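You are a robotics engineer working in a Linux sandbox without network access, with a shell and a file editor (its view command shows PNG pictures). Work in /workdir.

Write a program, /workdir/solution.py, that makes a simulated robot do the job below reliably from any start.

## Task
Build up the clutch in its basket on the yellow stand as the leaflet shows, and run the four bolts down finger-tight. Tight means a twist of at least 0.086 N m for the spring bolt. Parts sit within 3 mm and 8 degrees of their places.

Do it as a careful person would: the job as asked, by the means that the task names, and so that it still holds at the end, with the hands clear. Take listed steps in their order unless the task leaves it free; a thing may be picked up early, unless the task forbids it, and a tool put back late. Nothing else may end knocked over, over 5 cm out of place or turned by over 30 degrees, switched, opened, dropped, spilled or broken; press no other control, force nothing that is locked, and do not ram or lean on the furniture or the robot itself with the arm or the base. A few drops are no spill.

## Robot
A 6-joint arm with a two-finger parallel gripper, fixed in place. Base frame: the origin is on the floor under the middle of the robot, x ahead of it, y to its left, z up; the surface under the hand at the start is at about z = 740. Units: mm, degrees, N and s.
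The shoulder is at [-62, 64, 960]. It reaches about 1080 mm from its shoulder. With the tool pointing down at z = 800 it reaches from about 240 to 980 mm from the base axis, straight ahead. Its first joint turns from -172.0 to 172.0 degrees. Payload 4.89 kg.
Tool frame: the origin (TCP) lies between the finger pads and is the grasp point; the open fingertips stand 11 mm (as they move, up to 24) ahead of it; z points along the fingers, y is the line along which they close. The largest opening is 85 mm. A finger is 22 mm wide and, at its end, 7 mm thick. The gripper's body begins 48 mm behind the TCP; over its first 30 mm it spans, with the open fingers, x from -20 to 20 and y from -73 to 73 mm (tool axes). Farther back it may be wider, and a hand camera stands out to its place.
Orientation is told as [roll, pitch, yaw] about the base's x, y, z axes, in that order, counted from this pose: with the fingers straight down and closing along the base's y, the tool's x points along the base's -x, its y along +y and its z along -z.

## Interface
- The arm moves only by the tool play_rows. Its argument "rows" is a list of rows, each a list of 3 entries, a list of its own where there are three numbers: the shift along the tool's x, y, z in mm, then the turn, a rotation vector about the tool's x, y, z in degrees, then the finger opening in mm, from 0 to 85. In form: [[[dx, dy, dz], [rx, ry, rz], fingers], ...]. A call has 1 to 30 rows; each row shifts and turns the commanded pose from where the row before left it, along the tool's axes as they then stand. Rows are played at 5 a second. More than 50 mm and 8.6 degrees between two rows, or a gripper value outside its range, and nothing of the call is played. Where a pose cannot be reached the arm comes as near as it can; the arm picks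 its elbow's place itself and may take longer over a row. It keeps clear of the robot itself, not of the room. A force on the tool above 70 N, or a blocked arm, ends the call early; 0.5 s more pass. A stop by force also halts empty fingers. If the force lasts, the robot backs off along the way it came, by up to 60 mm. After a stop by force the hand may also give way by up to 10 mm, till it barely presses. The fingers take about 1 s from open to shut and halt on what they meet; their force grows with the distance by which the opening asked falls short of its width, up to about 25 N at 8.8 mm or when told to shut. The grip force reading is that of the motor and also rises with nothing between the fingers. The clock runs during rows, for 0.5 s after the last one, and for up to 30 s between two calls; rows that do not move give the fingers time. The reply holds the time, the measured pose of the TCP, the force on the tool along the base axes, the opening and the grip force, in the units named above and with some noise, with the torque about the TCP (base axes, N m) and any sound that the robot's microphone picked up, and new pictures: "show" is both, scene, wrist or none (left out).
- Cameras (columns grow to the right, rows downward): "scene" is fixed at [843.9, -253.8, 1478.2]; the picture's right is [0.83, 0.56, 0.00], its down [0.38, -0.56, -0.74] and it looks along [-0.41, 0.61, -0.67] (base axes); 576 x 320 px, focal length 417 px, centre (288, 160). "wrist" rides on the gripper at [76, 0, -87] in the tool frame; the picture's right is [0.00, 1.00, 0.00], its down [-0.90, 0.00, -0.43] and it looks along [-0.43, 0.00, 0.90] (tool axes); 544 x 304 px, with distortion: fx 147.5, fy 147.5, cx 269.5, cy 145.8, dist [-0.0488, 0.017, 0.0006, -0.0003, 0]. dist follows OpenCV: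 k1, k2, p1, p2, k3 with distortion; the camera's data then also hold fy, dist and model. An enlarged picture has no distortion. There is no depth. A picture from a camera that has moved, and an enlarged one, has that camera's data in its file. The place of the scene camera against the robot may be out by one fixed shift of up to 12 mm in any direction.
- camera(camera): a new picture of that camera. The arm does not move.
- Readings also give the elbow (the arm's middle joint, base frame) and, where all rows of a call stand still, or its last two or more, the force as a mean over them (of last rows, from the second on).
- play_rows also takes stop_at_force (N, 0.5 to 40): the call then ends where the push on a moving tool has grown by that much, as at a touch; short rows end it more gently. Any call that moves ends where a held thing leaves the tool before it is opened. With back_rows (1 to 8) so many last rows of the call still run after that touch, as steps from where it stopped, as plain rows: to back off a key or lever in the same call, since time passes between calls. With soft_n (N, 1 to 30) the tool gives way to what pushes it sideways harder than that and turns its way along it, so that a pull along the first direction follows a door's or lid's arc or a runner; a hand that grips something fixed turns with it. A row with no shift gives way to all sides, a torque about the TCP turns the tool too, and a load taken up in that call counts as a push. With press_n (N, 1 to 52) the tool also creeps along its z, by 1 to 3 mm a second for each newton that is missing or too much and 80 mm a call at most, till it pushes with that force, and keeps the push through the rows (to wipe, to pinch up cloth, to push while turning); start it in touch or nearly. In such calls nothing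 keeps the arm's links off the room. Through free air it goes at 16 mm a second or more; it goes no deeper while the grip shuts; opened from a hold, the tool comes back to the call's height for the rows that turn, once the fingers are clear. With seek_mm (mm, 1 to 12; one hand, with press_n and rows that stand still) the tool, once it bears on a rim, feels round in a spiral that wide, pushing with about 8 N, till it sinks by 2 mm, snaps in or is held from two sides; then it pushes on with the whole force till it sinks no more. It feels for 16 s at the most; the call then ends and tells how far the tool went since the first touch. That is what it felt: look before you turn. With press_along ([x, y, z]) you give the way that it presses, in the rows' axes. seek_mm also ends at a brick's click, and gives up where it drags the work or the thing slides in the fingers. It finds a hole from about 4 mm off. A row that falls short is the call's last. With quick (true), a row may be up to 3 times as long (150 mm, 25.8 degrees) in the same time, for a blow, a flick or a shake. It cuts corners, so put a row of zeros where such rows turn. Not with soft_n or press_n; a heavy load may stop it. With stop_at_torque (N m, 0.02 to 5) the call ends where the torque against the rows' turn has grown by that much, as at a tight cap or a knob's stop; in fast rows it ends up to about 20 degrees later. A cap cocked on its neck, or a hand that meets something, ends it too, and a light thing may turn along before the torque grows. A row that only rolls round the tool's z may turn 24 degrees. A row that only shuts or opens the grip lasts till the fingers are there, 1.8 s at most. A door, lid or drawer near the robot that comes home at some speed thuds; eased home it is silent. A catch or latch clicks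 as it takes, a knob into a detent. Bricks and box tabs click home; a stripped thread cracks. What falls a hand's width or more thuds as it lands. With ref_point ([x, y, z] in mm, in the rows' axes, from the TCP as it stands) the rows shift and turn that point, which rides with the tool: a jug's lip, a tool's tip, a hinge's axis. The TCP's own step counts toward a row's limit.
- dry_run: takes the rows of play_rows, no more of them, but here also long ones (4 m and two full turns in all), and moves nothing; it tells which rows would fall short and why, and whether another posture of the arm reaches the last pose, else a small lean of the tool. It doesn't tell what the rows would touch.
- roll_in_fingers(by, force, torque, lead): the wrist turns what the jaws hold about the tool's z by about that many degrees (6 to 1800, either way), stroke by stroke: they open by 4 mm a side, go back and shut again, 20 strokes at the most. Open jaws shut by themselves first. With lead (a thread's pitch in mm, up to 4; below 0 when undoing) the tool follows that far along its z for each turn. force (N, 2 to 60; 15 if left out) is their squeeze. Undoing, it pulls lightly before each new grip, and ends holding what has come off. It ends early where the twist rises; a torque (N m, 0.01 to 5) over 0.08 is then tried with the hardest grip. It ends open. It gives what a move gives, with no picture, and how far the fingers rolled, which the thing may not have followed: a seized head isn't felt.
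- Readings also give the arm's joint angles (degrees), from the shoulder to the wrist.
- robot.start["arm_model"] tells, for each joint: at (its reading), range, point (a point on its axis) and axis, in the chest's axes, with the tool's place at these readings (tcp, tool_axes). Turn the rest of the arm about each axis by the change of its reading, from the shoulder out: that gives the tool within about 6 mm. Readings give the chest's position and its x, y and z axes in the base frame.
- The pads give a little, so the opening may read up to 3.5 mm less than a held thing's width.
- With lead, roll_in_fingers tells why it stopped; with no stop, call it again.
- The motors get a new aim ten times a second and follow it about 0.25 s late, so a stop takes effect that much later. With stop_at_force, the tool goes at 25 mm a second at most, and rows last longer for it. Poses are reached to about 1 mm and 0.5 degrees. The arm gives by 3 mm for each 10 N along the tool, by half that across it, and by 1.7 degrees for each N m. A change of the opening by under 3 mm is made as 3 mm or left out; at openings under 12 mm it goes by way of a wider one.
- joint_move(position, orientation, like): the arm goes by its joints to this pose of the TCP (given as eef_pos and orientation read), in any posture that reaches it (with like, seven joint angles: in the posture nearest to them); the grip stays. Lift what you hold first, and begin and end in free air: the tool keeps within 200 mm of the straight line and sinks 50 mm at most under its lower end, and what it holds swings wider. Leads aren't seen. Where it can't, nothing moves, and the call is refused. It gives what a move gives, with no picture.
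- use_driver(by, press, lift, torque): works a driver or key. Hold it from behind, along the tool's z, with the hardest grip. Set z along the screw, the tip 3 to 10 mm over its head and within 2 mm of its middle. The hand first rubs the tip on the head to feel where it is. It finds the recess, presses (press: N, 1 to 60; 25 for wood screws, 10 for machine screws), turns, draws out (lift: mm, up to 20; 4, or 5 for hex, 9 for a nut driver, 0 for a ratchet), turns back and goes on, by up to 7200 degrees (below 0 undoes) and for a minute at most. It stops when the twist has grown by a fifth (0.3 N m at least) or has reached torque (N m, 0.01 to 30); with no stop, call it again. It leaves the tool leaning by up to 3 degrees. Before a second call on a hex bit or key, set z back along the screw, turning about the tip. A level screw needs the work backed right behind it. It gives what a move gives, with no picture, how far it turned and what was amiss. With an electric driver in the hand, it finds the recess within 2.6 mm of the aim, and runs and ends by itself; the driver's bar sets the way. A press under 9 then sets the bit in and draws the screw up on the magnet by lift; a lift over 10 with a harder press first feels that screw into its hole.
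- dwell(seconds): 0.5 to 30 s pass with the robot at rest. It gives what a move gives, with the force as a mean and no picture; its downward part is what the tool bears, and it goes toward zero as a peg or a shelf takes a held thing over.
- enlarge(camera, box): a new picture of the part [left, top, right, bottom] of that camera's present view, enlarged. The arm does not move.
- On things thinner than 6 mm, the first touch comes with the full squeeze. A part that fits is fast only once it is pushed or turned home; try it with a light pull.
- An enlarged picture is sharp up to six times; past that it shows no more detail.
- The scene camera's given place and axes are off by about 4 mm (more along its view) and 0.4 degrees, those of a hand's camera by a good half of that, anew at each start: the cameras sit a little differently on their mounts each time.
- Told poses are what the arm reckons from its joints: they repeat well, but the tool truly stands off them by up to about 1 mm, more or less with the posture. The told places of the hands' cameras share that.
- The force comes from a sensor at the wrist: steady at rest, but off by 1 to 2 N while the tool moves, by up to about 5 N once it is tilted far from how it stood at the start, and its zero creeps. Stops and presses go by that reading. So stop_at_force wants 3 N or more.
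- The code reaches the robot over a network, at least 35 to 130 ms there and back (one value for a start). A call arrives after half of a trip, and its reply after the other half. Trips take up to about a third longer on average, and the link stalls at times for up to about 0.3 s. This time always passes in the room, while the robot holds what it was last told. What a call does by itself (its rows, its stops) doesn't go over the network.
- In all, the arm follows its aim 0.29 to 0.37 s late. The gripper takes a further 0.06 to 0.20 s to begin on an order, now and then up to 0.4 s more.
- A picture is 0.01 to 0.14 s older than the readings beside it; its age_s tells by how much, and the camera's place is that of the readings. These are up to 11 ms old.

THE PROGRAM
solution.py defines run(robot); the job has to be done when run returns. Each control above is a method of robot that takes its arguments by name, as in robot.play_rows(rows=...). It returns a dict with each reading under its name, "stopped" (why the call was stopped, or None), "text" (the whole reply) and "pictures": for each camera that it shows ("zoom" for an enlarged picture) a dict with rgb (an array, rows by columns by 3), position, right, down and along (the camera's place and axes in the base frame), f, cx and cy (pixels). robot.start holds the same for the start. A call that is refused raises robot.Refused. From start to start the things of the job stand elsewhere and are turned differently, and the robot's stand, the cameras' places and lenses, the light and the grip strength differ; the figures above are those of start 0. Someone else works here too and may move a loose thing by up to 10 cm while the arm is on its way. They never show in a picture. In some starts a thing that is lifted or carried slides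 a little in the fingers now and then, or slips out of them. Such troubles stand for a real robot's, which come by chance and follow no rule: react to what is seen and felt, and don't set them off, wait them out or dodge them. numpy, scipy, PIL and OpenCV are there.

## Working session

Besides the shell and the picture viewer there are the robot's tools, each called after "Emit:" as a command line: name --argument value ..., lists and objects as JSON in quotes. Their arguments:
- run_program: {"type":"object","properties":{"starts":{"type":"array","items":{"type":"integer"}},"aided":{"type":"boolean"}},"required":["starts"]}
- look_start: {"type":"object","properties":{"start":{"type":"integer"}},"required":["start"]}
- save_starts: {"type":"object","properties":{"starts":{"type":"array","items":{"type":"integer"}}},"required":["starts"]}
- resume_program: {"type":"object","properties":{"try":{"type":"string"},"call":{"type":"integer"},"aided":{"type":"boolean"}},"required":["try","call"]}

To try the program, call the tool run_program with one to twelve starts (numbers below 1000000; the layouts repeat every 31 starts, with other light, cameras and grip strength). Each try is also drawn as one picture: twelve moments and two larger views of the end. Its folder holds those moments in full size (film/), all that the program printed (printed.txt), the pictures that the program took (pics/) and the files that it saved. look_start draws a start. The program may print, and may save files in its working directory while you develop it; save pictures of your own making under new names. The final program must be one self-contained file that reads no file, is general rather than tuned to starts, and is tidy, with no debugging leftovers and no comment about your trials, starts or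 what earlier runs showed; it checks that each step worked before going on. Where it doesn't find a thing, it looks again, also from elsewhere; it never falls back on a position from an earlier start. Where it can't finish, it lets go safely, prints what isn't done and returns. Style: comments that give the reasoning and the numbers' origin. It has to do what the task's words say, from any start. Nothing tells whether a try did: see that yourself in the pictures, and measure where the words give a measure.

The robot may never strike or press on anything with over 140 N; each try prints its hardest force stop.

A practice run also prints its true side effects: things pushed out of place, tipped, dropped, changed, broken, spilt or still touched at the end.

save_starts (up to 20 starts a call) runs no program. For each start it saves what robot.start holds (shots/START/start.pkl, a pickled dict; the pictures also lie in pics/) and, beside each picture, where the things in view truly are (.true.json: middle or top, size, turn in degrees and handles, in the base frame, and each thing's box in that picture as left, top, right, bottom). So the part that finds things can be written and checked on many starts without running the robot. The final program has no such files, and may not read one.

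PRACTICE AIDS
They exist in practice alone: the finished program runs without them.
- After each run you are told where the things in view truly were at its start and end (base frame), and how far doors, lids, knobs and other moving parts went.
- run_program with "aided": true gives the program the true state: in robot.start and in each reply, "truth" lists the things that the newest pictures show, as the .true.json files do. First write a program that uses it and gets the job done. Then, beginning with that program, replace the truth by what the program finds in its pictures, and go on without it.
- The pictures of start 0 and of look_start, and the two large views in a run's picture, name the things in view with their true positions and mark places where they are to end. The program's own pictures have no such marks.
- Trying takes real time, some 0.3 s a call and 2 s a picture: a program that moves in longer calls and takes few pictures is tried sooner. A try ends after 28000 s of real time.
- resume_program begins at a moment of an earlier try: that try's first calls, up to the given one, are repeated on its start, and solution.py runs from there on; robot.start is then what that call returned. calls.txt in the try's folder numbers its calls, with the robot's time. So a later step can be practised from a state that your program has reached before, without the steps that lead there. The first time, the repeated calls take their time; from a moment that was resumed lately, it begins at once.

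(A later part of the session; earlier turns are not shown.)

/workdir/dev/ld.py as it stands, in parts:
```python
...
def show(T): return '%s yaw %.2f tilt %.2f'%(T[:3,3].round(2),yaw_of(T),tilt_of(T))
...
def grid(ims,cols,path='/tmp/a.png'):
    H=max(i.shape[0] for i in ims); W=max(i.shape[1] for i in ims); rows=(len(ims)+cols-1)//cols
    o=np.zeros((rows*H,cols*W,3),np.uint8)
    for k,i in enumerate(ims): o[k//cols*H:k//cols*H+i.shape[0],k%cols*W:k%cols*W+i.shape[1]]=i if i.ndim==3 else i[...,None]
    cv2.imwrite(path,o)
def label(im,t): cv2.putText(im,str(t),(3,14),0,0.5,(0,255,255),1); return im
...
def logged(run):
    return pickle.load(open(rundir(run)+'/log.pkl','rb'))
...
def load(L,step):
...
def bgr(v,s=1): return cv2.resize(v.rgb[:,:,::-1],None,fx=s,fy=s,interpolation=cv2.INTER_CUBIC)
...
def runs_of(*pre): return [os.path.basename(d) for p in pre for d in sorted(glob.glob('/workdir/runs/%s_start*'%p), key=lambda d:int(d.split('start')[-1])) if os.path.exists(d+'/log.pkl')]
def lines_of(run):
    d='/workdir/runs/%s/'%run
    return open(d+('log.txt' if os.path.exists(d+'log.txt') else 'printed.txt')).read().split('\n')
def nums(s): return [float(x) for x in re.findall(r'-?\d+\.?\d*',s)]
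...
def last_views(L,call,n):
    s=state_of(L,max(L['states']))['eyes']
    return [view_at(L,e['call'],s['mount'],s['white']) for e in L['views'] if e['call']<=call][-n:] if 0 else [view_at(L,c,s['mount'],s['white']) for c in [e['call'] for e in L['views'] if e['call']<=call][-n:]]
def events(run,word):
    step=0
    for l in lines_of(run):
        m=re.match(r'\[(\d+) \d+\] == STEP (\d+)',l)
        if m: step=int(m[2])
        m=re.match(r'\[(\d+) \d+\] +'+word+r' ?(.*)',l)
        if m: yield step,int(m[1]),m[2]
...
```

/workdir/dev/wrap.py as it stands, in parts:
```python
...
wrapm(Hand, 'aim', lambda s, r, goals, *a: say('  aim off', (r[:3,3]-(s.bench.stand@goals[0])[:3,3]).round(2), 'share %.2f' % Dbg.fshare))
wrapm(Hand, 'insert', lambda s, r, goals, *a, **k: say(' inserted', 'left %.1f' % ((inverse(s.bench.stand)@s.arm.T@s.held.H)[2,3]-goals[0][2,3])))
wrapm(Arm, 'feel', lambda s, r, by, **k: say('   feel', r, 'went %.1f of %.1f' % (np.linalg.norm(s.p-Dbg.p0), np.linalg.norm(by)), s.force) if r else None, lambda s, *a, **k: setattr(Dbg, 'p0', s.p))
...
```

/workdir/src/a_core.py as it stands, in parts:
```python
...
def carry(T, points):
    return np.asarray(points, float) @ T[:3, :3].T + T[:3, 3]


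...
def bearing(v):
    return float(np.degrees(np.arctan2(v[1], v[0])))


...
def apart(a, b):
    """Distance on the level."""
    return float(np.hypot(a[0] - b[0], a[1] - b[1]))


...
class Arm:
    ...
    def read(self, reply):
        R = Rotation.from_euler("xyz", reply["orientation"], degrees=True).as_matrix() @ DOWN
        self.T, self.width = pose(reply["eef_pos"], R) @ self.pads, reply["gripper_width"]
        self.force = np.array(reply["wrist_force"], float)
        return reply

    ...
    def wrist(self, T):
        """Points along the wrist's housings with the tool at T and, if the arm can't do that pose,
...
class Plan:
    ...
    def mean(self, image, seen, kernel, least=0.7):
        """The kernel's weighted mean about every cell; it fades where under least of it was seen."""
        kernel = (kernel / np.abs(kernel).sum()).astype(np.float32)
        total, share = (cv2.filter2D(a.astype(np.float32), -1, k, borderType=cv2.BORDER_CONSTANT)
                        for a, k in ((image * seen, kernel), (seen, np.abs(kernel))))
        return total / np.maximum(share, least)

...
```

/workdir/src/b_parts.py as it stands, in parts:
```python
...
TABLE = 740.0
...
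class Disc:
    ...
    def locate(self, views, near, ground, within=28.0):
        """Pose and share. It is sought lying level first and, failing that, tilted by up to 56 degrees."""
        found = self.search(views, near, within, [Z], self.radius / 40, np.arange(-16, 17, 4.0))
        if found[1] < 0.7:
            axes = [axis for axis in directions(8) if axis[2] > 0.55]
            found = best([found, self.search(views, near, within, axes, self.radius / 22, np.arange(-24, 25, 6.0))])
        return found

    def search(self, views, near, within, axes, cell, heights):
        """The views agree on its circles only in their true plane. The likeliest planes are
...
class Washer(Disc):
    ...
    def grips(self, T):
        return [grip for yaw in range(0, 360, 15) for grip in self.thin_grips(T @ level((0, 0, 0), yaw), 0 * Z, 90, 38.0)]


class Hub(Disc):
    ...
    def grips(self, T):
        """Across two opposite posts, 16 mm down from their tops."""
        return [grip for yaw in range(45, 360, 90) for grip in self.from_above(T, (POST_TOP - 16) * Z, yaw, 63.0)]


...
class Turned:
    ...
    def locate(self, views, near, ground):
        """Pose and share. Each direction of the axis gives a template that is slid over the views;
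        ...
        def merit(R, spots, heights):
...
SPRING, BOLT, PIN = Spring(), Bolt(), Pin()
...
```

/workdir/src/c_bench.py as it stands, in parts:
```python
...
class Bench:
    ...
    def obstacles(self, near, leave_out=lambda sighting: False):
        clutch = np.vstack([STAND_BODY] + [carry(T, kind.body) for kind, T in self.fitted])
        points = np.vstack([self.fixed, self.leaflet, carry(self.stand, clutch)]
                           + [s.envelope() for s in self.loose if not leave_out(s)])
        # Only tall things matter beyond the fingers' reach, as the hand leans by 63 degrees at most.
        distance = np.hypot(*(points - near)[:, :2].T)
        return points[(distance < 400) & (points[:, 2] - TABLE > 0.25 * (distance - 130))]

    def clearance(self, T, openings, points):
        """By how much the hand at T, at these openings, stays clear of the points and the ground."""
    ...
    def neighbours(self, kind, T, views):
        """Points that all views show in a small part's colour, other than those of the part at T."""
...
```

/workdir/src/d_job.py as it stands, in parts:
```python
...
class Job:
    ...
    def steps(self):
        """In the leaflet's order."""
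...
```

Emit:
run_program --starts '[16,17,18,19,3,7]' --aided true

```text
start 16: the program ran to its end; ended at 2201 s after 789 calls; force stops 1, the hardest at 70 N; side effects: none; picture: runs/019_start16/film.png
truly, at the start (base frame, mm): clutch basket middle [462.0, 562.0, 766.0], turned 3.0 degrees; thrust washer middle [208.0, 490.0, 758.0], turned 0.0 degrees; clutch hub middle [303.0, 352.0, 772.0], turned 115.0 degrees; friction plate middle [133.0, 415.0, 758.0], turned 0.0 degrees; steel plate middle [828.0, 417.0, 758.0], turned 3.0 degrees; friction plate middle [133.0, 565.0, 758.0], turned 0.0 degrees; steel plate middle [821.0, 567.0, 758.0], turned 3.0 degrees; friction plate middle [283.0, 565.0, 758.0], turned 0.0 degrees; pressure plate middle [671.0, 560.0, 760.0], turned 3.0 degrees; lifter pin middle [843.0, 494.0, 760.0], turned 8.0 degrees; clutch spring middle [833.0, 323.0, 748.0], turned -177.0 degrees; clutch spring middle [544.0, 381.0, 752.0], turned -165.0 degrees; clutch spring middle [561.0, 433.0, 752.0], turned 129.0 degrees; clutch spring middle [727.0, 346.0, 761.0], turned 70.0 degrees; spring bolt middle [726.0, 412.0, 764.0], turned 3.0 degrees; spring bolt middle [724.0, 483.0, 759.0], turned 90.0 degrees
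truly, at the end (base frame, mm): clutch basket middle [462.0, 562.0, 766.0], turned 3.0 degrees; friction plate middle [462.0, 562.0, 783.0], turned -87.0 degrees; pressure plate middle [462.0, 561.0, 796.0], turned 3.0 degrees; lifter pin middle [462.0, 562.0, 806.0], turned -20.0 degrees; clutch spring middle [479.0, 581.0, 805.0], turned 138.0 degrees; clutch spring middle [444.0, 542.0, 805.0], turned -117.0 degrees; clutch spring middle [480.0, 545.0, 805.0], turned 52.0 degrees; clutch spring middle [443.0, 579.0, 805.0], turned -18.0 degrees; spring bolt middle [479.0, 581.0, 816.0], turned 76.0 degrees; spring bolt middle [444.0, 543.0, 816.0], turned 175.0 degrees; spring bolt middle [481.0, 544.0, 816.0], turned -51.0 degrees; spring bolt middle [442.0, 579.0, 816.0], turned 112.0 degrees; leaflet middle [483.0, 823.0, 873.0], turned -9.0 degrees; parts board middle [208.0, 490.0, 750.0], turned 0.0 degrees; parts board middle [750.0, 489.0, 752.0], turned 3.0 degrees
Trying again: the part slipped out of the fingers (injected).
Trying again: the friction plate is not seen in its place.
Trying again: the part slipped out of the fingers (injected).
Trying again: the part slipped out of the fingers (injected).
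Trying again: no bolt is where one was seen.

start 17: the program ran to its end; ended at 595 s after 162 calls; force stops 0; side effects: none; picture: runs/019_start17/film.png
truly, at the start (base frame, mm): clutch basket middle [-16.0, 674.0, 766.0], turned 34.0 degrees; thrust washer middle [-129.0, 423.0, 758.0], turned 45.0 degrees; clutch hub middle [63.0, 455.0, 771.0], turned 51.0 degrees; friction plate middle [-129.0, 317.0, 758.0], turned 45.0 degrees; steel plate middle [348.0, 793.0, 758.0], turned 45.0 degrees; friction plate middle [-235.0, 423.0, 758.0], turned 45.0 degrees; steel plate middle [242.0, 899.0, 758.0], turned 45.0 degrees; friction plate middle [-129.0, 529.0, 758.0], turned 45.0 degrees; pressure plate middle [136.0, 793.0, 760.0], turned 45.0 degrees; lifter pin middle [273.0, 702.0, 760.0], turned 133.0 degrees; clutch spring middle [394.0, 701.0, 748.0], turned -127.0 degrees; clutch spring middle [96.0, 565.0, 752.0], turned -165.0 degrees; clutch spring middle [186.0, 589.0, 752.0], turned -152.0 degrees; clutch spring middle [220.0, 762.0, 761.0], turned 153.0 degrees; spring bolt middle [291.0, 736.0, 759.0], turned -99.0 degrees; spring bolt middle [208.0, 721.0, 764.0], turned 45.0 degrees
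truly, at the end (base frame, mm): clutch basket middle [-16.0, 674.0, 766.0], turned 34.0 degrees; thrust washer middle [-63.0, 663.0, 782.0], turned 50.0 degrees; clutch hub middle [63.0, 455.0, 771.0], turned 51.0 degrees; friction plate middle [-129.0, 317.0, 758.0], turned 45.0 degrees; steel plate middle [348.0, 793.0, 758.0], turned 45.0 degrees; friction plate middle [-235.0, 423.0, 758.0], turned 45.0 degrees; steel plate middle [242.0, 899.0, 758.0], turned 45.0 degrees; friction plate middle [-129.0, 529.0, 758.0], turned 45.0 degrees; pressure plate middle [136.0, 793.0, 760.0], turned 45.0 degrees; lifter pin middle [273.0, 702.0, 760.0], turned 133.0 degrees; clutch spring middle [394.0, 701.0, 748.0], turned -127.0 degrees; clutch spring middle [96.0, 565.0, 752.0], turned -165.0 degrees; clutch spring middle [186.0, 589.0, 752.0], turned -152.0 degrees; clutch spring middle [220.0, 762.0, 761.0], turned 153.0 degrees; spring bolt middle [291.0, 736.0, 759.0], turned -99.0 degrees; spring bolt middle [208.0, 721.0, 764.0], turned 45.0 degrees
Trying again: the part slipped out of the fingers (injected).
Trying again: there is no room to grip the thrust washer.
Trying again: there is no room to grip the thrust washer.
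Trying again: there is no room to grip the thrust washer.
Trying again: no thrust washer is where one was seen.
Trying again: no thrust washer is where one was seen.
Stopped, as no thrust washer is where one was seen. Not done: fit the thrust washer, fit the hub, fit a friction plate, fit a steel plate, fit a friction plate, fit a steel plate, fit a friction plate, fit the pressure plate, find the small parts, fit a spring, fit a spring, fit a spring, fit a spring, fit a bolt and run it down, fit a bolt and run it down, fit a bolt and run it down, fit a bolt and run it down, fit the lifter pin.

start 18: the program ran to its end; ended at 2054 s after 819 calls; force stops 0; side effects: none; picture: runs/019_start18/film.png
truly, at the start (base frame, mm): clutch basket middle [372.0, 377.0, 766.0], turned -6.0 degrees; thrust washer middle [108.0, 340.0, 758.0], turned 0.0 degrees; clutch hub middle [210.0, 212.0, 772.0], turned -16.0 degrees; friction plate middle [33.0, 265.0, 758.0], turned 0.0 degrees; steel plate middle [739.0, 270.0, 758.0], turned 6.0 degrees; friction plate middle [33.0, 415.0, 758.0], turned 0.0 degrees; steel plate middle [725.0, 420.0, 758.0], turned 6.0 degrees; friction plate middle [183.0, 415.0, 758.0], turned 0.0 degrees; pressure plate middle [575.0, 405.0, 760.0], turned 6.0 degrees; lifter pin middle [658.0, 257.0, 756.0], turned -64.0 degrees; clutch spring middle [633.0, 308.0, 761.0], turned 6.0 degrees; clutch spring middle [526.0, 210.0, 761.0], turned 107.0 degrees; clutch spring middle [344.0, 211.0, 752.0], turned 141.0 degrees; clutch spring middle [609.0, 258.0, 761.0], turned 151.0 degrees; spring bolt middle [718.0, 190.0, 751.0], turned -71.0 degrees; spring bolt middle [585.0, 304.0, 764.0], turned 6.0 degrees
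truly, at the end (base frame, mm): clutch basket middle [372.0, 377.0, 766.0], turned -6.0 degrees; friction plate middle [372.0, 377.0, 783.0], turned -5.0 degrees; pressure plate middle [372.0, 377.0, 796.0], turned -6.0 degrees; lifter pin middle [658.0, 257.0, 756.0], turned -63.0 degrees; clutch spring middle [389.0, 357.0, 805.0], turned -49.0 degrees; parts board middle [657.0, 338.0, 752.0], turned 6.0 degrees; peg middle [1130.0, 395.0, 745.0], turned 10.0 degrees; peg middle [1160.0, 335.0, 745.0], turned -15.0 degrees
Trying again: the part slipped out of the fingers (injected).
Trying again: the part slipped out of the fingers (injected).
Trying again: the part slipped out of the fingers (injected).
Trying again: the part slipped out of the fingers (injected).
Trying again: no bolt is where one was seen.
Trying again: no bolt is where one was seen.
Trying again: no bolt is where one was seen.
Trying again: no bolt is where one was seen.
Trying again: no bolt is where one was seen.
Trying again: no bolt is where one was seen.
Trying again: no bolt is where one was seen.
Trying again: no bolt is where one was seen.
Stopped, as no bolt is in sight. Not done: fit a bolt and run it down, fit the lifter pin.

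start 19: the program ran to its end; ended at 2309 s after 885 calls; force stops 0; side effects: none; picture: runs/019_start19/film.png
truly, at the start (base frame, mm): clutch basket middle [-9.0, 684.0, 766.0], turned -52.0 degrees; thrust washer middle [-143.0, 402.0, 758.0], turned 47.0 degrees; clutch hub middle [7.0, 380.0, 772.0], turned -81.0 degrees; friction plate middle [-139.0, 296.0, 758.0], turned 47.0 degrees; steel plate middle [348.0, 793.0, 758.0], turned 45.0 degrees; friction plate middle [-249.0, 398.0, 758.0], turned 47.0 degrees; steel plate middle [242.0, 899.0, 758.0], turned 45.0 degrees; friction plate middle [-147.0, 508.0, 758.0], turned 47.0 degrees; pressure plate middle [136.0, 793.0, 760.0], turned 45.0 degrees; lifter pin middle [261.0, 711.0, 760.0], turned 73.0 degrees; clutch spring middle [242.0, 755.0, 761.0], turned 45.0 degrees; clutch spring middle [159.0, 578.0, 752.0], turned 28.0 degrees; clutch spring middle [184.0, 520.0, 752.0], turned 45.0 degrees; clutch spring middle [313.0, 711.0, 761.0], turned 92.0 degrees; spring bolt middle [312.0, 662.0, 759.0], turned -49.0 degrees; spring bolt middle [208.0, 721.0, 764.0], turned 45.0 degrees
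truly, at the end (base frame, mm): clutch basket middle [-9.0, 684.0, 766.0], turned -52.0 degrees; friction plate middle [-9.0, 684.0, 783.0], turned 38.0 degrees; pressure plate middle [-10.0, 684.0, 796.0], turned 128.0 degrees; lifter pin middle [-10.0, 684.0, 806.0], turned 44.0 degrees; clutch spring middle [16.0, 681.0, 805.0], turned -21.0 degrees; clutch spring middle [-7.0, 710.0, 805.0], turned 47.0 degrees; clutch spring middle [-13.0, 659.0, 804.0], turned 70.0 degrees; clutch spring middle [-35.0, 687.0, 804.0], turned 174.0 degrees; spring bolt middle [16.0, 681.0, 815.0], turned 124.0 degrees; spring bolt middle [-6.0, 710.0, 816.0], turned 4.0 degrees; spring bolt middle [-35.0, 687.0, 815.0], turned 36.0 degrees; spring bolt middle [-12.0, 658.0, 815.0], turned 44.0 degrees; leaflet middle [-174.0, 856.0, 873.0], turned 44.0 degrees; parts board middle [242.0, 793.0, 752.0], turned 45.0 degrees; parts board middle [-143.0, 402.0, 750.0], turned 47.0 degrees
Trying again: the thrust washer does not go on.
Trying again: the part slipped out of the fingers (injected).
Trying again: the part slipped out of the fingers.
Trying again: the part slipped out of the fingers.
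Trying again: the part slipped out of the fingers (injected).
Trying again: the part slipped out of the fingers (injected).
Trying again: the part slipped out of the fingers (injected).
Trying again: no bolt is where one was seen.
Trying again: no bolt is where one was seen.
Trying again: no bolt is where one was seen.
Trying again: no bolt is where one was seen.

start 3: the program ran to its end; ended at 2258 s after 856 calls; force stops 0; side effects: none; picture: runs/019_start3/film.png
truly, at the start (base frame, mm): clutch basket middle [23.0, 633.0, 766.0], turned 42.0 degrees; thrust washer middle [-129.0, 423.0, 758.0], turned 45.0 degrees; clutch hub middle [30.0, 405.0, 772.0], turned -14.0 degrees; friction plate middle [-129.0, 317.0, 758.0], turned 45.0 degrees; steel plate middle [348.0, 793.0, 758.0], turned 45.0 degrees; friction plate middle [-235.0, 423.0, 758.0], turned 45.0 degrees; steel plate middle [242.0, 899.0, 758.0], turned 45.0 degrees; friction plate middle [-129.0, 529.0, 758.0], turned 45.0 degrees; pressure plate middle [136.0, 793.0, 760.0], turned 45.0 degrees; lifter pin middle [242.0, 687.0, 762.0], turned 45.0 degrees; clutch spring middle [170.0, 963.0, 748.0], turned 41.0 degrees; clutch spring middle [115.0, 532.0, 752.0], turned 91.0 degrees; clutch spring middle [171.0, 561.0, 752.0], turned -66.0 degrees; clutch spring middle [324.0, 700.0, 761.0], turned 0.0 degrees; spring bolt middle [284.0, 734.0, 759.0], turned -47.0 degrees; spring bolt middle [383.0, 870.0, 750.0], turned -62.0 degrees
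truly, at the end (base frame, mm): clutch basket middle [23.0, 633.0, 766.0], turned 42.0 degrees; friction plate middle [23.0, 634.0, 783.0], turned -48.0 degrees; pressure plate middle [22.0, 633.0, 796.0], turned 42.0 degrees; lifter pin middle [22.0, 633.0, 806.0], turned 45.0 degrees; clutch spring middle [22.0, 607.0, 805.0], turned 42.0 degrees; clutch spring middle [24.0, 659.0, 805.0], turned 97.0 degrees; clutch spring middle [-2.0, 635.0, 805.0], turned -131.0 degrees; clutch spring middle [48.0, 632.0, 805.0], turned -92.0 degrees; spring bolt middle [49.0, 632.0, 816.0], turned 101.0 degrees; spring bolt middle [22.0, 608.0, 816.0], turned -15.0 degrees; spring bolt middle [-3.0, 635.0, 816.0], turned -75.0 degrees; spring bolt middle [24.0, 659.0, 816.0], turned -67.0 degrees; leaflet middle [-175.0, 785.0, 873.0], turned 49.0 degrees; parts board middle [-129.0, 423.0, 750.0], turned 45.0 degrees; parts board middle [242.0, 793.0, 752.0], turned 45.0 degrees
Trying again: the part slipped out of the fingers (injected).
Trying again: the part slipped out of the fingers (injected).
Trying again: the part slipped out of the fingers (injected).
Trying again: the part slipped out of the fingers (injected).
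Trying again: the part slipped out of the fingers.
Trying again: there is no room to look.
Trying again: the part slipped out of the fingers (injected).

start 7: the program ran to its end; ended at 2664 s after 1176 calls; force stops 0; side effects: none; picture: runs/019_start7/film.png
truly, at the start (base frame, mm): clutch basket middle [363.0, 444.0, 766.0], turned -96.0 degrees; thrust washer middle [106.0, 426.0, 758.0], turned -4.0 degrees; clutch hub middle [177.0, 297.0, 772.0], turned -155.0 degrees; friction plate middle [27.0, 355.0, 758.0], turned -4.0 degrees; steel plate middle [707.0, 365.0, 758.0], turned 0.0 degrees; friction plate middle [36.0, 505.0, 758.0], turned -4.0 degrees; steel plate middle [707.0, 515.0, 758.0], turned 0.0 degrees; friction plate middle [186.0, 496.0, 758.0], turned -4.0 degrees; pressure plate middle [587.0, 500.0, 760.0], turned 86.0 degrees; lifter pin middle [781.0, 385.0, 760.0], turned -166.0 degrees; clutch spring middle [794.0, 724.0, 752.0], turned -112.0 degrees; clutch spring middle [463.0, 481.0, 748.0], turned 100.0 degrees; clutch spring middle [522.0, 280.0, 752.0], turned 154.0 degrees; clutch spring middle [616.0, 331.0, 761.0], turned 81.0 degrees; spring bolt middle [604.0, 378.0, 759.0], turned -148.0 degrees; spring bolt middle [808.0, 364.0, 750.0], turned -2.0 degrees
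truly, at the end (base frame, mm): clutch basket middle [363.0, 444.0, 766.0], turned -96.0 degrees; clutch hub middle [364.0, 443.0, 791.0], turned 174.0 degrees; friction plate middle [364.0, 443.0, 783.0], turned -6.0 degrees; pressure plate middle [363.0, 444.0, 796.0], turned -96.0 degrees; clutch spring middle [380.0, 424.0, 805.0], turned -132.0 degrees; clutch spring middle [383.0, 460.0, 805.0], turned -156.0 degrees; clutch spring middle [344.0, 426.0, 805.0], turned -141.0 degrees; clutch spring middle [347.0, 464.0, 805.0], turned 170.0 degrees; spring bolt middle [343.0, 427.0, 816.0], turned 171.0 degrees; spring bolt middle [384.0, 459.0, 816.0], turned 18.0 degrees; spring bolt middle [238.0, 510.0, 759.0], turned -156.0 degrees; spring bolt middle [545.0, 482.0, 757.0], turned -74.0 degrees; parts board middle [632.0, 440.0, 752.0], turned 0.0 degrees; leaflet middle [370.0, 780.0, 873.0], turned -7.0 degrees
Trying again: the part slipped out of the fingers (injected).
Trying again: the part slipped out of the fingers (injected).
Trying again: the part slipped out of the fingers (injected).
Trying again: the bolt does not come to lie well.
Trying again: no bolt is where one was seen.
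Trying again: the bolt does not come to lie well.
Trying again: the bolt does not come to lie well.
Trying again: the bolt does not come to lie well.
Trying again: the part slipped out of the fingers (injected).
Stopped, as the bolt does not come to lie well. Not done: fit a bolt and run it down, fit a bolt and run it down, fit the lifter pin.
```

```bash
cd /workdir; cat > dev/fl.sh <<'E'
#!/bin/bash
# fl.sh run [from to]: the lines of faulty steps
python3 - "$@" <<'P'
import sys,re
L=open('/workdir/runs/%s/log.txt'%sys.argv[1]).read().split('\n'); steps=[[]]
for l in L:
    if '== STEP' in l: steps.append([])
    steps[-1].append(l)
want=[int(a) for a in sys.argv[2:]]
for s in steps[1:]:
    n=int(re.search(r'STEP (\d+)',s[0])[1])
    if (n in want) if want else any('TROUBLE' in l or 'STOP' in l or 'FAULT' in l for l in s):
        for l in s:
            if any(w in l for w in ('aim off','in hand',' picked','inserted','ROLL','feel','SEEK')) and not want: continue
            l=re.sub(r'np.float\d*|array','',l); l=re.sub(r' +',' ',l); l=re.sub(r'^\[(\d+) \d+\]',r'\1',l)
            if 'injected' in l: continue
            if 'TROUBLE' in l and 'seen in its' not in l and 'moved' not in l: l=l.split('|')[0]
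            l=re.sub(r'(\d\d\d)\.\d?',r'\1',l); l=re.sub(r' merit.*','',l); l=re.sub(r' mid \[.*?\]','',l); l=re.sub(r' z\[.*?\]','',l)
            print(l[:170])
P
E
chmod +x dev/fl.sh; dev/fl.sh 019_start16
```

```text
79 == STEP 4 fit a friction plate cpu 25
85 locate friction plate [284 565] -> [283 565 756] y-0.1 t0.2 0.89 TRUE [283, 565, 758] y0.0 t0
85 grip yaw 90 lean -0 w18.0 seat True
93 FAULT friction plate aside
93 by [ 5.3 -34.18 0. ]
105 widelocate friction plate [461 563] -> [463 520 786] y5.2 t33.8 0.85 TRUE [464, 519, 788] y-84.0 t34
105 searched clutch friction plate (([463, 519, 789]), (0.85)) TRUE [464, 519, 788] y-84.0 t34
111 locate friction plate [463 519] -> [463 520 786] y5.1 t33.8 0.86 TRUE [464, 519, 788] y-84.0 t34
111 grip yaw -45 lean -24 w18.0 seat True
130 confirmed friction plate [461 562 772] y2.8 t0.1 0.79 off [ 0.3 -0.6 0.7] TRUE [462, 562, 773] y-42.0 t0
218 == STEP 8 fit a friction plate cpu 179
224 locate friction plate [133 568] -> [133 565 756] y-0.0 t0.2 0.91 TRUE [133, 565, 758] y0.0 t0
224 grip yaw 90 lean -0 w18.0 seat True
234 FAULT friction plate yaw
234 by -4.4 [ 1.02 -0.79 0. ]
243 TROUBLE the friction plate is not seen in its place | last best ('[462 563 791] y-1.4 t0.1', (0.83))
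251 widelocate friction plate [461 563] -> [462 562 791] y43.7 t0.0 0.93 TRUE [462, 563, 778] y-87.0 t0
251 searched clutch friction plate (([462, 563, 794]), (0.93)) TRUE [462, 563, 778] y-87.0 t0
257 locate friction plate [462 563] -> [462 562 791] y-1.3 t0.2 0.89 TRUE [462, 563, 778] y-87.0 t0
260 STOPPED stopped in row 18: the force on the tool passed its limit at [462, 564, 796] of 26 since pick 51.9
260 STOPS 1, the hardest at 70 N stopped in row 18: the force on the tool passed its limit at 70 N (the readings are from after the stop); the commanded pose is now the m
261 steered from [462 562 791] y-1.3 t0.0 to [461 563 781] y2.8 t0.0 hand [461 565 836]
265 confirmed friction plate [461 563 782] y2.5 t0.1 0.87 off [0.1 0.3 0.5] TRUE [462, 563, 783] y-87.0 t0
357 == STEP 12 fit a spring cpu 203
363 locate spring [727 347] -> [727 347 748] y-1.2 t0.0 1.00 TRUE [727, 346, 761] y70.0 t0
363 grip yaw 15 lean -0 w17.6 seat True
371 FAULT spring drop
382 searched clutch spring (([442, 582, 790]), 0.79) TRUE [443, 580, 805] y-18.0 t0
388 locate spring [442 582] -> [442 580 793] y2.1 t0.4 1.00 TRUE [443, 580, 805] y-18.0 t0
392 confirmed spring [442 580 793] y-134 t0.1 1.00 off [0.1 0.1 0.6] TRUE [443, 580, 805] y-18.0 t0
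487 == STEP 16 fit a bolt and run it down cpu 220
493 locate bolt [726 484] -> [711 483 763] y61.9 t111 0.90 TRUE [724, 483, 759] y90.0 t110
493 grip yaw 0 lean -10 w13.0 seat False
506 set down [658 572 757] lean 36
512 locate bolt [659 573] -> [652 582 751 ] y5.6 t62.2 0.91 TRUE [658, 571, 757] y30.0 t63
512 grip yaw -65 lean -60 w13.0 seat True
521 FAULT bolt aside
521 by [ 39.86 -12.86 0. ]
533 searched clutch bolt None TRUE [479, 582, 816] y76.0 t0
545 survey bolt(598,371 0.82) bolt(43,656 0.74) bolt(757,330 0.71) lift(846,498 0.86) leaflet
551 locate bolt [599 371] -> [613 367 755] y-2.9 t113 0.81 TRUE [602, 367, 750] y-95.0 t114
551 grip yaw -5 lean 10 w13.0 seat False
564 set down [658 572 757 ] lean -38
571 locate bolt [658 572] -> [652 583 750] y6.3 t62.9 0.91 TRUE [658, 572, 757] y30.0 t63
571 grip yaw -65 lean -60 w13.0 seat True
587 confirmed bolt [443 543 808] y-41.7 t0.3 0.95 off [-0.4 0.2 -0.3] TRUE [444, 543, 822] y168 t0
600 confirmed bolt [443 544 802] y-32.5 t0.5 0.94 off [-0.4 1. 0.1] TRUE [444, 543, 816] y175 t0
600 == STEP 17 fit a bolt and run it down cpu 241
606 locate bolt [ 44. 657] -> [ 35. 648 750] y25.7 t103 0.19 TRUE [444, 543, 816] y175 t0
606 TROUBLE no bolt is where one was seen 
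620 survey bolt(758,331 0.71) bolt(475,401 0.50) lift(848,492 0.80) leaflet
626 locate bolt [758 332] -> [747 333 754] y35.6 t110 0.76 TRUE [479, 582, 816] y76.0 t0
626 grip yaw -26 lean -0 w6.0 seat False
639 set down [294 403 759 ] lean 2
645 locate bolt [295 404] -> [285 397 762] y31.2 t109 0.93 TRUE [444, 543, 816] y175 t0
645 grip yaw 31 lean -10 w13.0 seat False
658 set down [294 402 756] lean 34
664 locate bolt [295 402] -> [285 396 750] y33.0 t61.9 0.91 TRUE [444, 543, 816] y175 t0
664 grip yaw 27 lean -50 w13.0 seat True
680 confirmed bolt [441 581 808] y-136 t0.3 0.99 off [-0.9 1.1 -0.4] TRUE [479, 582, 816] y76.0 t0
693 confirmed bolt [441 580 802] y-96.9 t0.3 0.97 off [-0.8 0.6 -0.4] TRUE [479, 582, 816] y77.0 t0
```

```bash
cd /workdir; dev/fl.sh 019_start17; dev/fl.sh 019_start18 | sed 's/TRUE.*//' 
```

```text
31 == STEP 2 fit the thrust washer cpu 20
37 locate thrust washer [-130 421] -> [-129 423 757] y0.0 t0.6 0.84 TRUE [-129, 423, 758] y45.0 t0
37 grip yaw -270 lean -0 w38.0 seat True
47 FAULT thrust washer aside
47 by [-37.16 -9.25 0. ]
59 widelocate thrust washer [-18. 674] -> [-68.8 662 776] y0.2 t22.1 0.65 TRUE [-63.0, 663, 782] y50.0 t57
59 searched clutch thrust washer (([-68., 662, 778]), (0.65)) TRUE [-63.0, 663, 782] y50.0 t57
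65 locate thrust washer [-68. 662] -> [-65.7 662 781] y-4.8 t53.7 0.77 TRUE [-63.0, 663, 782] y50.0 t57
65 TROUBLE there is no room to grip the thrust washer 
73 widelocate thrust washer [-18. 674] -> [-68.8 662 776] y-0.2 t20.3 0.65 TRUE [-63.0, 663, 782] y50.0 t57
73 searched clutch thrust washer (([-68., 663, 778]), (0.65)) TRUE [-63.0, 663, 782] y50.0 t57
79 locate thrust washer [-68. 663] -> [-65.6 662 781] y3.4 t53.2 0.69 TRUE [-63.0, 663, 782] y50.0 t57
79 TROUBLE there is no room to grip the thrust washer 
87 widelocate thrust washer [-18. 674] -> [-68.1 662 777] y0.1 t20.0 0.62 TRUE [-63.0, 663, 782] y50.0 t57
87 searched clutch thrust washer (([-67., 663, 779]), (0.62)) TRUE [-63.0, 663, 782] y50.0 t57
93 locate thrust washer [-67. 663] -> [-65.6 662 781] y-4.0 t53.4 0.69 TRUE [-63.0, 663, 782] y50.0 t57
93 TROUBLE there is no room to grip the thrust washer 
101 widelocate thrust washer [-18. 674] -> [-65.7 662 780] y0.1 t36.2 0.64 TRUE [-63.0, 663, 782] y50.0 t57
101 searched clutch thrust washer None TRUE [-63.0, 663, 782] y50.0 t57
113 survey thru(-132,425 0.62) hub(59,453 1.06) fric(-236,423 0.91) fric(-128,315 0.89) fric(-128,529 0.71) stee(347,795 0.93) stee(242,900 0.93) pres(135,793 1.16) spri(
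119 locate thrust washer [-132 425] -> [-130 423 753] y1.0 t27.3 0.40 TRUE [-63.0, 663, 782] y50.0 t57
119 TROUBLE no thrust washer is where one was seen 
133 survey thru(134,792 0.63) hub(52,451 0.61) fric(-128,529 0.78) fric(-235,421 0.76) fric(-127,315 0.62) stee(243,899 0.97) stee(349,793 0.77) spri(218,762 0.88) spri(9
139 locate thrust washer [135 793] -> [134 792 771] y0.1 t6.5 0.33 TRUE [-63.0, 663, 782] y50.0 t57
139 TROUBLE no thrust washer is where one was seen 
153 survey thru(65,457 0.65) hub(-76,146 0.39) fric(-128,316 0.86) fric(-236,424 0.85) fric(-132,529 0.80) stee(346,795 1.02) stee(240,901 0.84) pres(133,793 1.08) spri(9
159 locate thrust washer [ 65. 457] -> [ 60.4 451 754] y0.2 t14.4 0.33 TRUE [-63.0, 663, 782] y50.0 t57
159 TROUBLE no thrust washer is where one was seen 
162 END

76 == STEP 4 fit a friction plate cpu 25
82 locate friction plate [184 415] -> [183 414 756] y-0.0 t0.2 0.82 
82 grip yaw 90 lean -0 w18.0 seat True
90 FAULT friction plate aside
90 by [ -3.62 -10.57 0. ]
102 widelocate friction plate [372 376] -> [365 367 791] y40.1 t2.4 0.91 
102 searched clutch friction plate (([365, 368, 794]), (0.91)) 
108 locate friction plate [365 368] -> [364 368 791] y40.1 t2.5 0.85 
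108 grip yaw -5 lean -0 w18.0 seat True
126 confirmed friction plate [372 376 772] y-6.0 t0.2 0.75 off [ 0.1 -0.4 0.7] 
211 == STEP 8 fit a friction plate cpu 51
217 locate friction plate [ 33. 414] -> [ 33.8 414 756] y-0.0 t0.2 0.85 
217 grip yaw 90 lean -0 w18.0 seat True
227 FAULT friction plate drop
238 widelocate friction plate [372 376] -> [372 376 781] y39.3 t0.2 0.87 
238 searched clutch friction plate (([372, 376, 785]), (0.87)) 
244 locate friction plate [372 376] -> [372 376 782] y39.3 t0.2 0.91 
248 confirmed friction plate [372 376 782] y-5.7 t0.1 0.88 off [-0.2 -0.1 0.6] 
324 == STEP 12 fit a spring cpu 75
330 locate spring [524 210] -> [526 210 749 ] y-1.1 t0.4 1.00 
330 grip yaw 15 lean -0 w17.6 seat True
340 FAULT spring drop
351 searched clutch spring (([355, 396, 790]), 0.73) 
357 locate spring [355 396] -> [356 396 793] y-0.9 t0.6 1.00 
361 confirmed spring [356 396 794] y-139 t0.1 1.00 off [ 0.3 -0.5 1.5] 
460 == STEP 16 fit a bolt and run it down cpu 91
466 locate bolt [717 192] -> [717 202 756] y1.2 t112 0.78 
466 grip yaw -86 lean -10 w13.0 seat False
479 set down [564 392 756] lean 38
485 locate bolt [565 392] -> [560 382 750] y37.1 t62.0 0.86 
485 grip yaw 56 lean -60 w13.0 seat True
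494 FAULT bolt aside
494 by [-30.89 -40.87 0. ]
496 SOUND heard: thud
506 searched clutch bolt None 
518 survey bolt(656,226 0.75) bolt(286,324 0.28) lift(659,254 0.68) leaflet
524 locate bolt [657 226] -> [669 213 763] y71.5 t110 0.87 
524 grip yaw -48 lean -0 w6.0 seat False
537 set down [566 392 758] lean -2
543 locate bolt [566 392] -> [563 402 763] y-4.1 t110 0.88 
543 grip yaw -63 lean -10 w13.0 seat False
555 set down [564 392 758] lean 36
561 locate bolt [565 393] -> [560 383 750] y30.8 t60.8 0.85 
561 grip yaw 65 lean -61 w13.0 seat True
581 confirmed bolt [352 360 808] y-49.4 t0.5 0.95 off [ 0.3 0.2 -0.2] 
594 confirmed bolt [352 360 803] y-32.0 t0.5 0.90 off [-0.2 0.5 0.2] 
594 == STEP 17 fit a bolt and run it down cpu 113
600 locate bolt [286 324] -> [286 316 764] y46.5 t177 0.08 
600 TROUBLE no bolt is where one was seen 
614 survey bolt(-212,557 0.72) bolt(455,258 0.56) lift(660,255 0.64) leaflet
621 locate bolt [-212 558] -> [-205 556 744] y32.1 t45.8 0.20 
621 TROUBLE no bolt is where one was seen 
636 survey bolt(457,253 0.74) bolt(-76,479 0.58) lift(659,254 0.61) leaflet
642 locate bolt [457 253] -> [468 267 753] y-10.5 t108 0.63 
642 grip yaw 50 lean -0 w13.0 seat False
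654 set down [563 393 756] lean -44
660 locate bolt [563 394] -> [558 404 751 ] y-5.4 t61.7 0.90 
660 grip yaw -60 lean -50 w13.0 seat True
679 confirmed bolt [356 397 808] y-139 t0.7 0.94 off [ 0.1 1.1 -0.7] 
691 confirmed bolt [356 397 802] y-142 t0.3 0.94 off [ 0.2 0.5 -0. ] 
691 == STEP 18 fit a bolt and run it down cpu 133
697 locate bolt [-76. 480] -> [-89.1 475 741] y20.4 t64.6 0.16 
697 TROUBLE no bolt is where one was seen 
711 survey bolt(-91,480 0.68) lift(661,255 0.83) leaflet
718 locate bolt [-91. 481] -> [-84.1 491 740] y16.5 t69.2 0.26 
718 TROUBLE no bolt is where one was seen 
732 survey bolt(284,324 0.11) lift(660,254 0.67) leaflet
738 locate bolt [285 324] -> [267 332 746] y38.3 t73.6 0.13 
738 TROUBLE no bolt is where one was seen 
752 survey bolt(-212,557 0.29) lift(660,255 0.66) leaflet
759 locate bolt [-212 558] -> [-205 555 745] y-6.1 t47.7 0.20 
759 TROUBLE no bolt is where one was seen 
774 survey bolt(-66,510 0.38) lift(659,254 0.61) leaflet
781 locate bolt [-67. 510] -> [-71.5 510 742] y20.7 t47.5 0.11 
781 TROUBLE no bolt is where one was seen 
795 survey bolt(-135,471 0.37) lift(661,254 0.83) leaflet
802 locate bolt [-135 472] -> [-131 489 744] y25.1 t49.8 0.15 
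802 TROUBLE no bolt is where one was seen 
816 survey lift(660,254 0.66) leaflet
816 TROUBLE no bolt is in sight 
819 END
```

```bash
cd /workdir; export OMP_NUM_THREADS=1; cat > /tmp/t.py <<'E'
exec(open('dev/ld.py').read())
L=logged('019_start18')
V=last_views(L,506,3)+last_views(L,600,1)+last_views(L,614,8)
grid([label(cv2.resize(bgr(v),(480,270)),i) for i,v in enumerate(V)],4)
E
python3 /tmp/t.py
```

```text
(no output)
```

View /tmp/a.png

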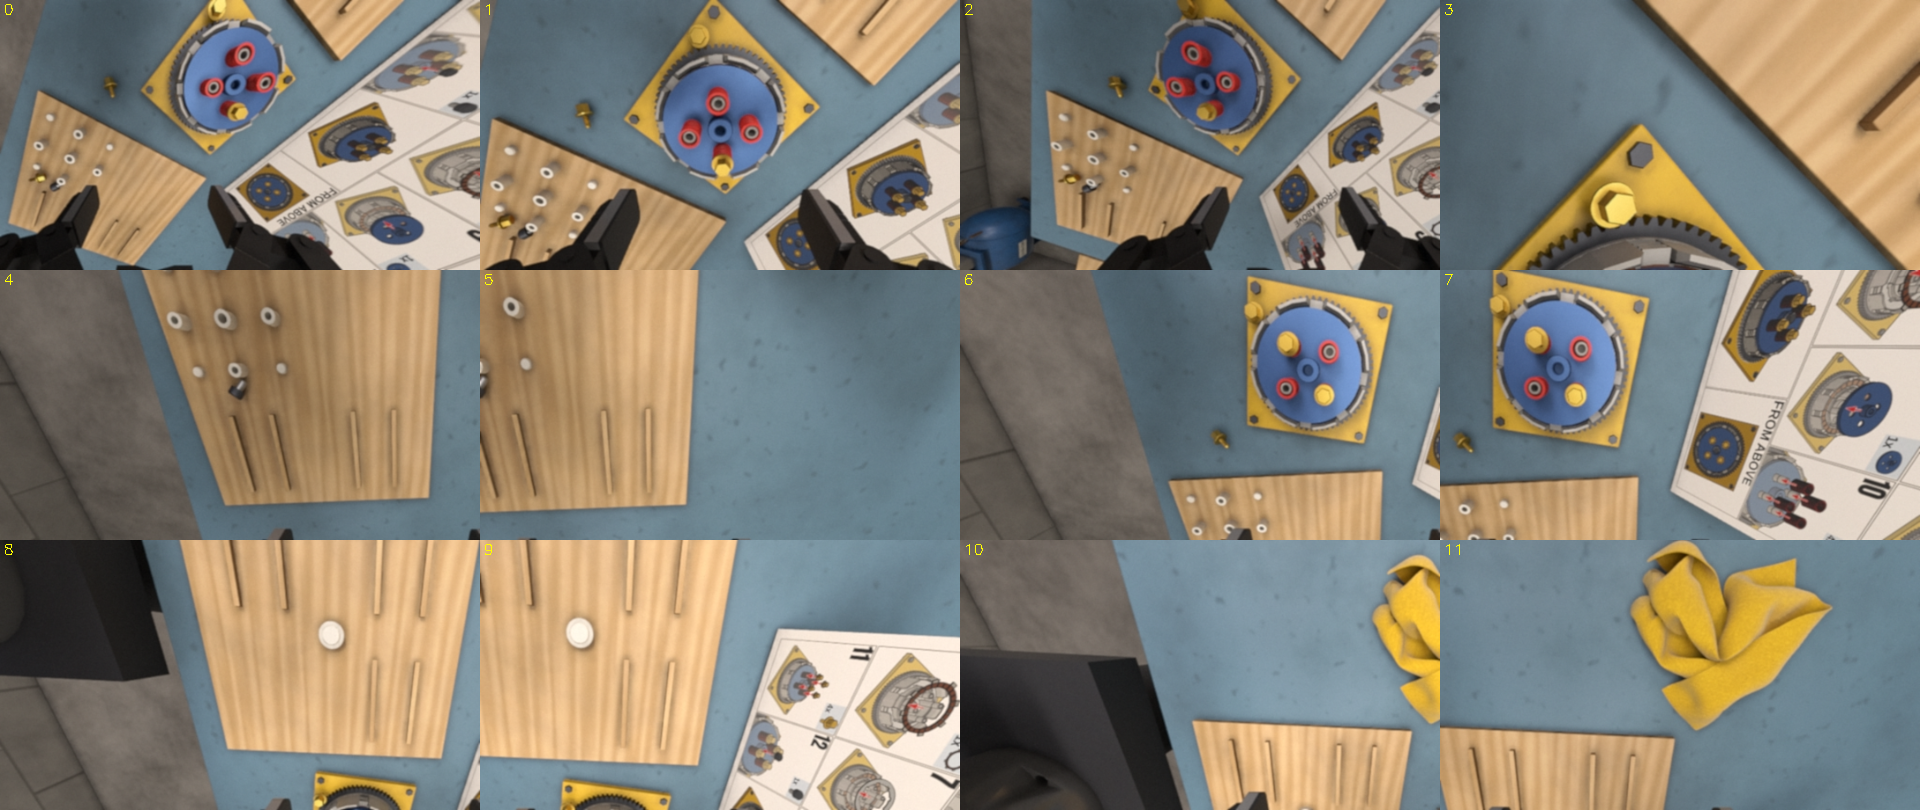

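```bash
cd /workdir; dev/fl.sh 019_start7 | sed -n '/STEP 1[567]/,$p' | cut -c1-120 | head -48
```

```text
595 == STEP 17 fit a bolt and run it down cpu 254
601 locate bolt [692 268] -> [685 258 754] y29.8 t111 0.67 TRUE [384, 460, 816] y18.0 t0
601 grip yaw 40 lean -40 w18.8 seat False
614 set down [544 481 756] lean 6
620 locate bolt [544 482] -> [534 476 751] y24.0 t63.7 0.77 TRUE [384, 460, 816] y18.0 t0
620 grip yaw 36 lean -40 w13.0 seat False
631 set down [544 480 756] lean -41
637 locate bolt [545 480] -> [534 475 751] y18.9 t62.1 0.86 TRUE [384, 460, 816] y18.0 t0
637 grip yaw 29 lean -40 w13.0 seat False
649 set down [545 481 757] lean -43
655 locate bolt [545 481] -> [534 475 751] y18.8 t62.5 0.82 TRUE [384, 460, 816] y18.0 t0
655 grip yaw 30 lean -40 w13.0 seat False
666 set down [544 481 757] lean -43
672 locate bolt [545 481] -> [534 475 751 ] y14.2 t62.3 0.75 TRUE [384, 460, 816] y18.0 t0
672 grip yaw 28 lean -40 w13.0 seat False
683 set down [544 481 757] lean -43
683 TROUBLE the bolt does not come to lie well 
697 survey bolt(-92,575 0.89) bolt(368,353 0.83) lift(782,384 0.80) leaflet
703 locate bolt [-93. 575] -> [-95.8 571 741] y44.9 t48.7 0.18 TRUE [343, 427, 816] y172 t0
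703 TROUBLE no bolt is where one was seen 
717 survey bolt(548,483 0.79) bolt(367,351 0.57) lift(781,387 0.86) leaflet
723 locate bolt [549 483] -> [534 475 751] y17.7 t62.1 0.80 TRUE [384, 460, 816] y18.0 t0
723 grip yaw 29 lean -40 w13.0 seat False
735 set down [545 481 757] lean -43
741 locate bolt [545 481] -> [535 475 750] y18.5 t62.4 0.80 TRUE [384, 460, 816] y18.0 t0
741 grip yaw 30 lean -40 w13.0 seat False
752 set down [545 481 757 ] lean -43
758 locate bolt [545 481] -> [535 475 750] y1.6 t63.1 0.87 TRUE [384, 460, 816] y18.0 t0
758 grip yaw 32 lean -40 w13.0 seat False
770 set down [545 480 756] lean -42
776 locate bolt [546 481] -> [534 474 751] y3.8 t64.3 0.82 TRUE [384, 460, 816] y18.0 t0
776 grip yaw 33 lean -40 w13.0 seat False
788 set down [544 481 757] lean -41
794 locate bolt [544 481] -> [534 475 751] y60.2 t63.3 0.86 TRUE [384, 460, 816] y18.0 t0
794 grip yaw 33 lean -40 w13.0 seat False
807 set down [544 481 756] lean -42
807 TROUBLE the bolt does not come to lie well 
821 survey bolt(547,484 0.93) bolt(367,354 0.77) lift(784,383 0.81) leaflet
828 locate bolt [547 484] -> [534 474 751] y5.7 t64.4 0.75 TRUE [384, 460, 816] y18.0 t0
828 grip yaw 33 lean -40 w13.0 seat False
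841 set down [544 480 756] lean -41
847 locate bolt [545 480] -> [534 474 751] y62.4 t64.0 0.82 TRUE [384, 460, 816] y18.0 t0
847 grip yaw 34 lean -40 w13.0 seat False
858 set down [545 481 757] lean -41
864 locate bolt [545 481] -> [535 475 751] y61.9 t63.4 0.84 TRUE [384, 460, 816] y18.0 t0
864 grip yaw 32 lean -40 w13.0 seat False
875 set down [545 481 756] lean -42
881 locate bolt [545 481] -> [534 475 751 ] y1.3 t63.3 0.88 TRUE [384, 460, 816] y18.0 t0
```

```bash
cd /workdir; export OMP_NUM_THREADS=1; cat > /tmp/t.py <<'E'
exec(open('dev/ld.py').read())
L=logged('019_start7'); job=load(L,17); b=job.bench; hand=job.hand; arm=job.arm
V=last_views(L,637,3); near=np.array([545,480,756.])
T,s=BOLT.locate(V,near,b.ground); print(show(T),s,bearing(T[:3,2]))
mid=carry(T,BOLT.middle); N=b.neighbours(BOLT,T,V); O=b.obstacles(mid); print(len(N), N.mean(0) if len(N) else '', b.stand[:3,3], [(s.kind.name,s.spot) for s in b.loose])
for g in BOLT.grips(T):
    if g.for_seat and abs(g.H[0,3])<9:
        w,_=arm.wrist(g.tool); tall=O[O[:,2]>TABLE+55][::5]
        print('lean %.0f'%np.degrees(np.arctan2(-g.tool[2,0],-g.tool[2,2])), g.H[:3,3], 'N %.1f O %.1f'%(b.clearance(g.tool,(13,24),N) if len(N) else 99,b.clearance(g.tool,(13,24),O)), 'wrist %.0f'%(np.linalg.norm(tall[:,None]-w,axis=2).min()-70), w[:,2].min().round())
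        if g.merit<0: break
grid([bgr(v) for v in V],3)
E
python3 /tmp/t.py | awk 'NR<3 || NR%5==0' | head -24
```

```text
[534.8  475.14 751.18] yaw 18.72 tilt 62.20 0.8730450085075636 29.111019769384942
0  [363.02 443.69 740.19] [('bolt', array([692.45, 268.17, 757.  ])), ('bolt', array([369.51, 350.15, 757.  ])), ('lifter pin', array([781.67, 389.87, 757.  ]))]
lean -60 [ 3.8   0.   43.27] N 99.0 O -inf wrist 141 890.0
lean -60 [ 0.8  -0.   42.27] N 99.0 O -inf wrist 141 893.0
lean -50 [ 7.44  0.   44.81] N 99.0 O -inf wrist 145 930.0
lean -50 [ 4.44  0.   42.81] N 99.0 O -inf wrist 144 931.0
lean -62 [ 3.    0.   44.29] N 99.0 O -inf wrist 142 882.0
lean -62 [ 0.    0.   43.29] N 99.0 O -inf wrist 141 884.0
lean -62 [-3.    0.   42.29] N 99.0 O -inf wrist 141 886.0
```

```bash
cd /workdir; export OMP_NUM_THREADS=1; cat > /tmp/t.py <<'E'
exec(open('dev/ld.py').read())
picks=0
for run in runs_of('015','017','018','019'):
    stand=None; kind=''
    for l in lines_of(run):
        if ' cal [' in l: stand=np.array(nums(l.split('cal')[1])[:3])
        if ' locate ' in l: kind=l.split('locate')[1].split('[')[0]; at=np.array(nums(l.split('->')[1])[:2])
        if ' grip yaw' in l: seat='True' in l
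        if ' picked' in l: picks+=1
        if 'STOPPED' in l and 'left the tool' in l:
            p=nums(l.split('the command')[1]); print(run,kind,seat,'from pick %.0f, to stand %.0f z %.0f'%(apart(p,at),apart(p,stand),p[2]), l.split('since')[-1] if 'since' in l else '')
print(picks)
E
python3 /tmp/t.py; dev/fl.sh 019_start19 2 | cut -c1-150; dev/fl.sh 019_start3 | grep -B6 -A4 "no room to look" | cut -c1-170
```

```text
31 == STEP 2 fit the thrust washer cpu 20
37 locate thrust washer [-143 401] -> [-144 401 757 ] y0.0 t1.0 0.87 TRUE [-143, 402, 758] y47.0 t0
37 grip yaw -255 lean -0 w38.0 seat True
44 picked w37.2
46 in hand moved [ 2.86 -0.24 -0.02] [ 0.2 -0.6 0. ] share 0.89 at [ -9.9 682 811] TRUE [-9.0, 683, 811] y26.0 t0
46 aim off [ 0.15 -0.16 0. ] share 0.91
49 feel True went 17.4 of 31.8 [-0.3 -0.4 0. ]
52 in hand moved [0.03 0.09 0.16] [0. 0.2 0.1] share 0.93 at [-10.2 686 811] TRUE [-10.0, 687, 812] y25.0 t2
52 aim off [ 0.24 -0.36 -0. ] share 0.91
56 feel True went 14.3 of 33.0 [-0.4 -0.2 0. ]
57 TROUBLE the thrust washer does not go on 
62 feel True went 1.6 of 9.0 [-0.2 0.3 0.1]
64 set down [-143 401 760] lean -0
76 survey thru(-144,402 1.14) hub(4,379 0.84) fric(-249,397 0.95) fric(-139,293 0.94) fric(-147,507 0.84) stee(241,900 0.93) stee(346,794 0.91) pres(1
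82 locate thrust washer [-145 403] -> [-144 403 758] y5.5 t5.2 0.84 TRUE [-144, 404, 759] y48.0 t5
82 grip yaw -264 lean -5 w38.0 seat True
90 picked w38.0
92 in hand moved [ 2.36 -0.16 0.16] [-0. -0.8 0. ] share 0.95 at [-10.1 682 811] TRUE [-9.0, 683, 812] y36.0 t1
92 aim off [ 0.19 -0.58 0. ] share 0.91
96 feel True went 28.4 of 32.5 [ 0.2 -0.4 0.6]
96 inserted left 0.1
102 confirmed thrust washer [-10.9 684 766] y40.5 t0.6 0.93 off [-0.1 0.7 1.3] TRUE [-10.0, 685, 767] y36.0 t0
722 set down [ -6. 422 756] lean 35
728 locate bolt [ -6. 422] -> [ -7.3 409 750] y26.5 t62.8 0.89 TRUE [-7.0, 422, 757] y35.0 t63
728 grip yaw -270 lean -50 w13.0 seat True
735 STOPPED stopped in row 8: the held thing left the tool; the commande [-8.2, 445, 799] of 8 since pick 36.7
735 TROUBLE the part slipped out of the fingers 
750 survey bolt(-513,352 0.69) lift(242,682 0.86) leaflet
750 TROUBLE there is no room to look 
764 survey bolt(-9,470 0.82) lift(240,690 0.94) leaflet
770 locate bolt [ -9. 470] -> [-10.9 486 750] y34.2 t61.3 0.91 TRUE [-9.0, 475, 757] y42.0 t63
770 grip yaw -263 lean 40 w13.0 seat False
781 set down [-55.7 470 756] lean 42Traceback (most recent call last):
  File "/tmp/t.py", line 11, in <module>
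    p=nums(l.split('the command')[1]); print(run,kind,seat,'from pick %.0f, to stand %.0f z %.0f'%(apart(p,at),apart(p,stand),p[2]), l.split('since')[-1] if 'since' in l else '')
                                                                                                   ~~~~~^^^^^^
  File "<string>", line 82, in apart
IndexError: list index out of range
```

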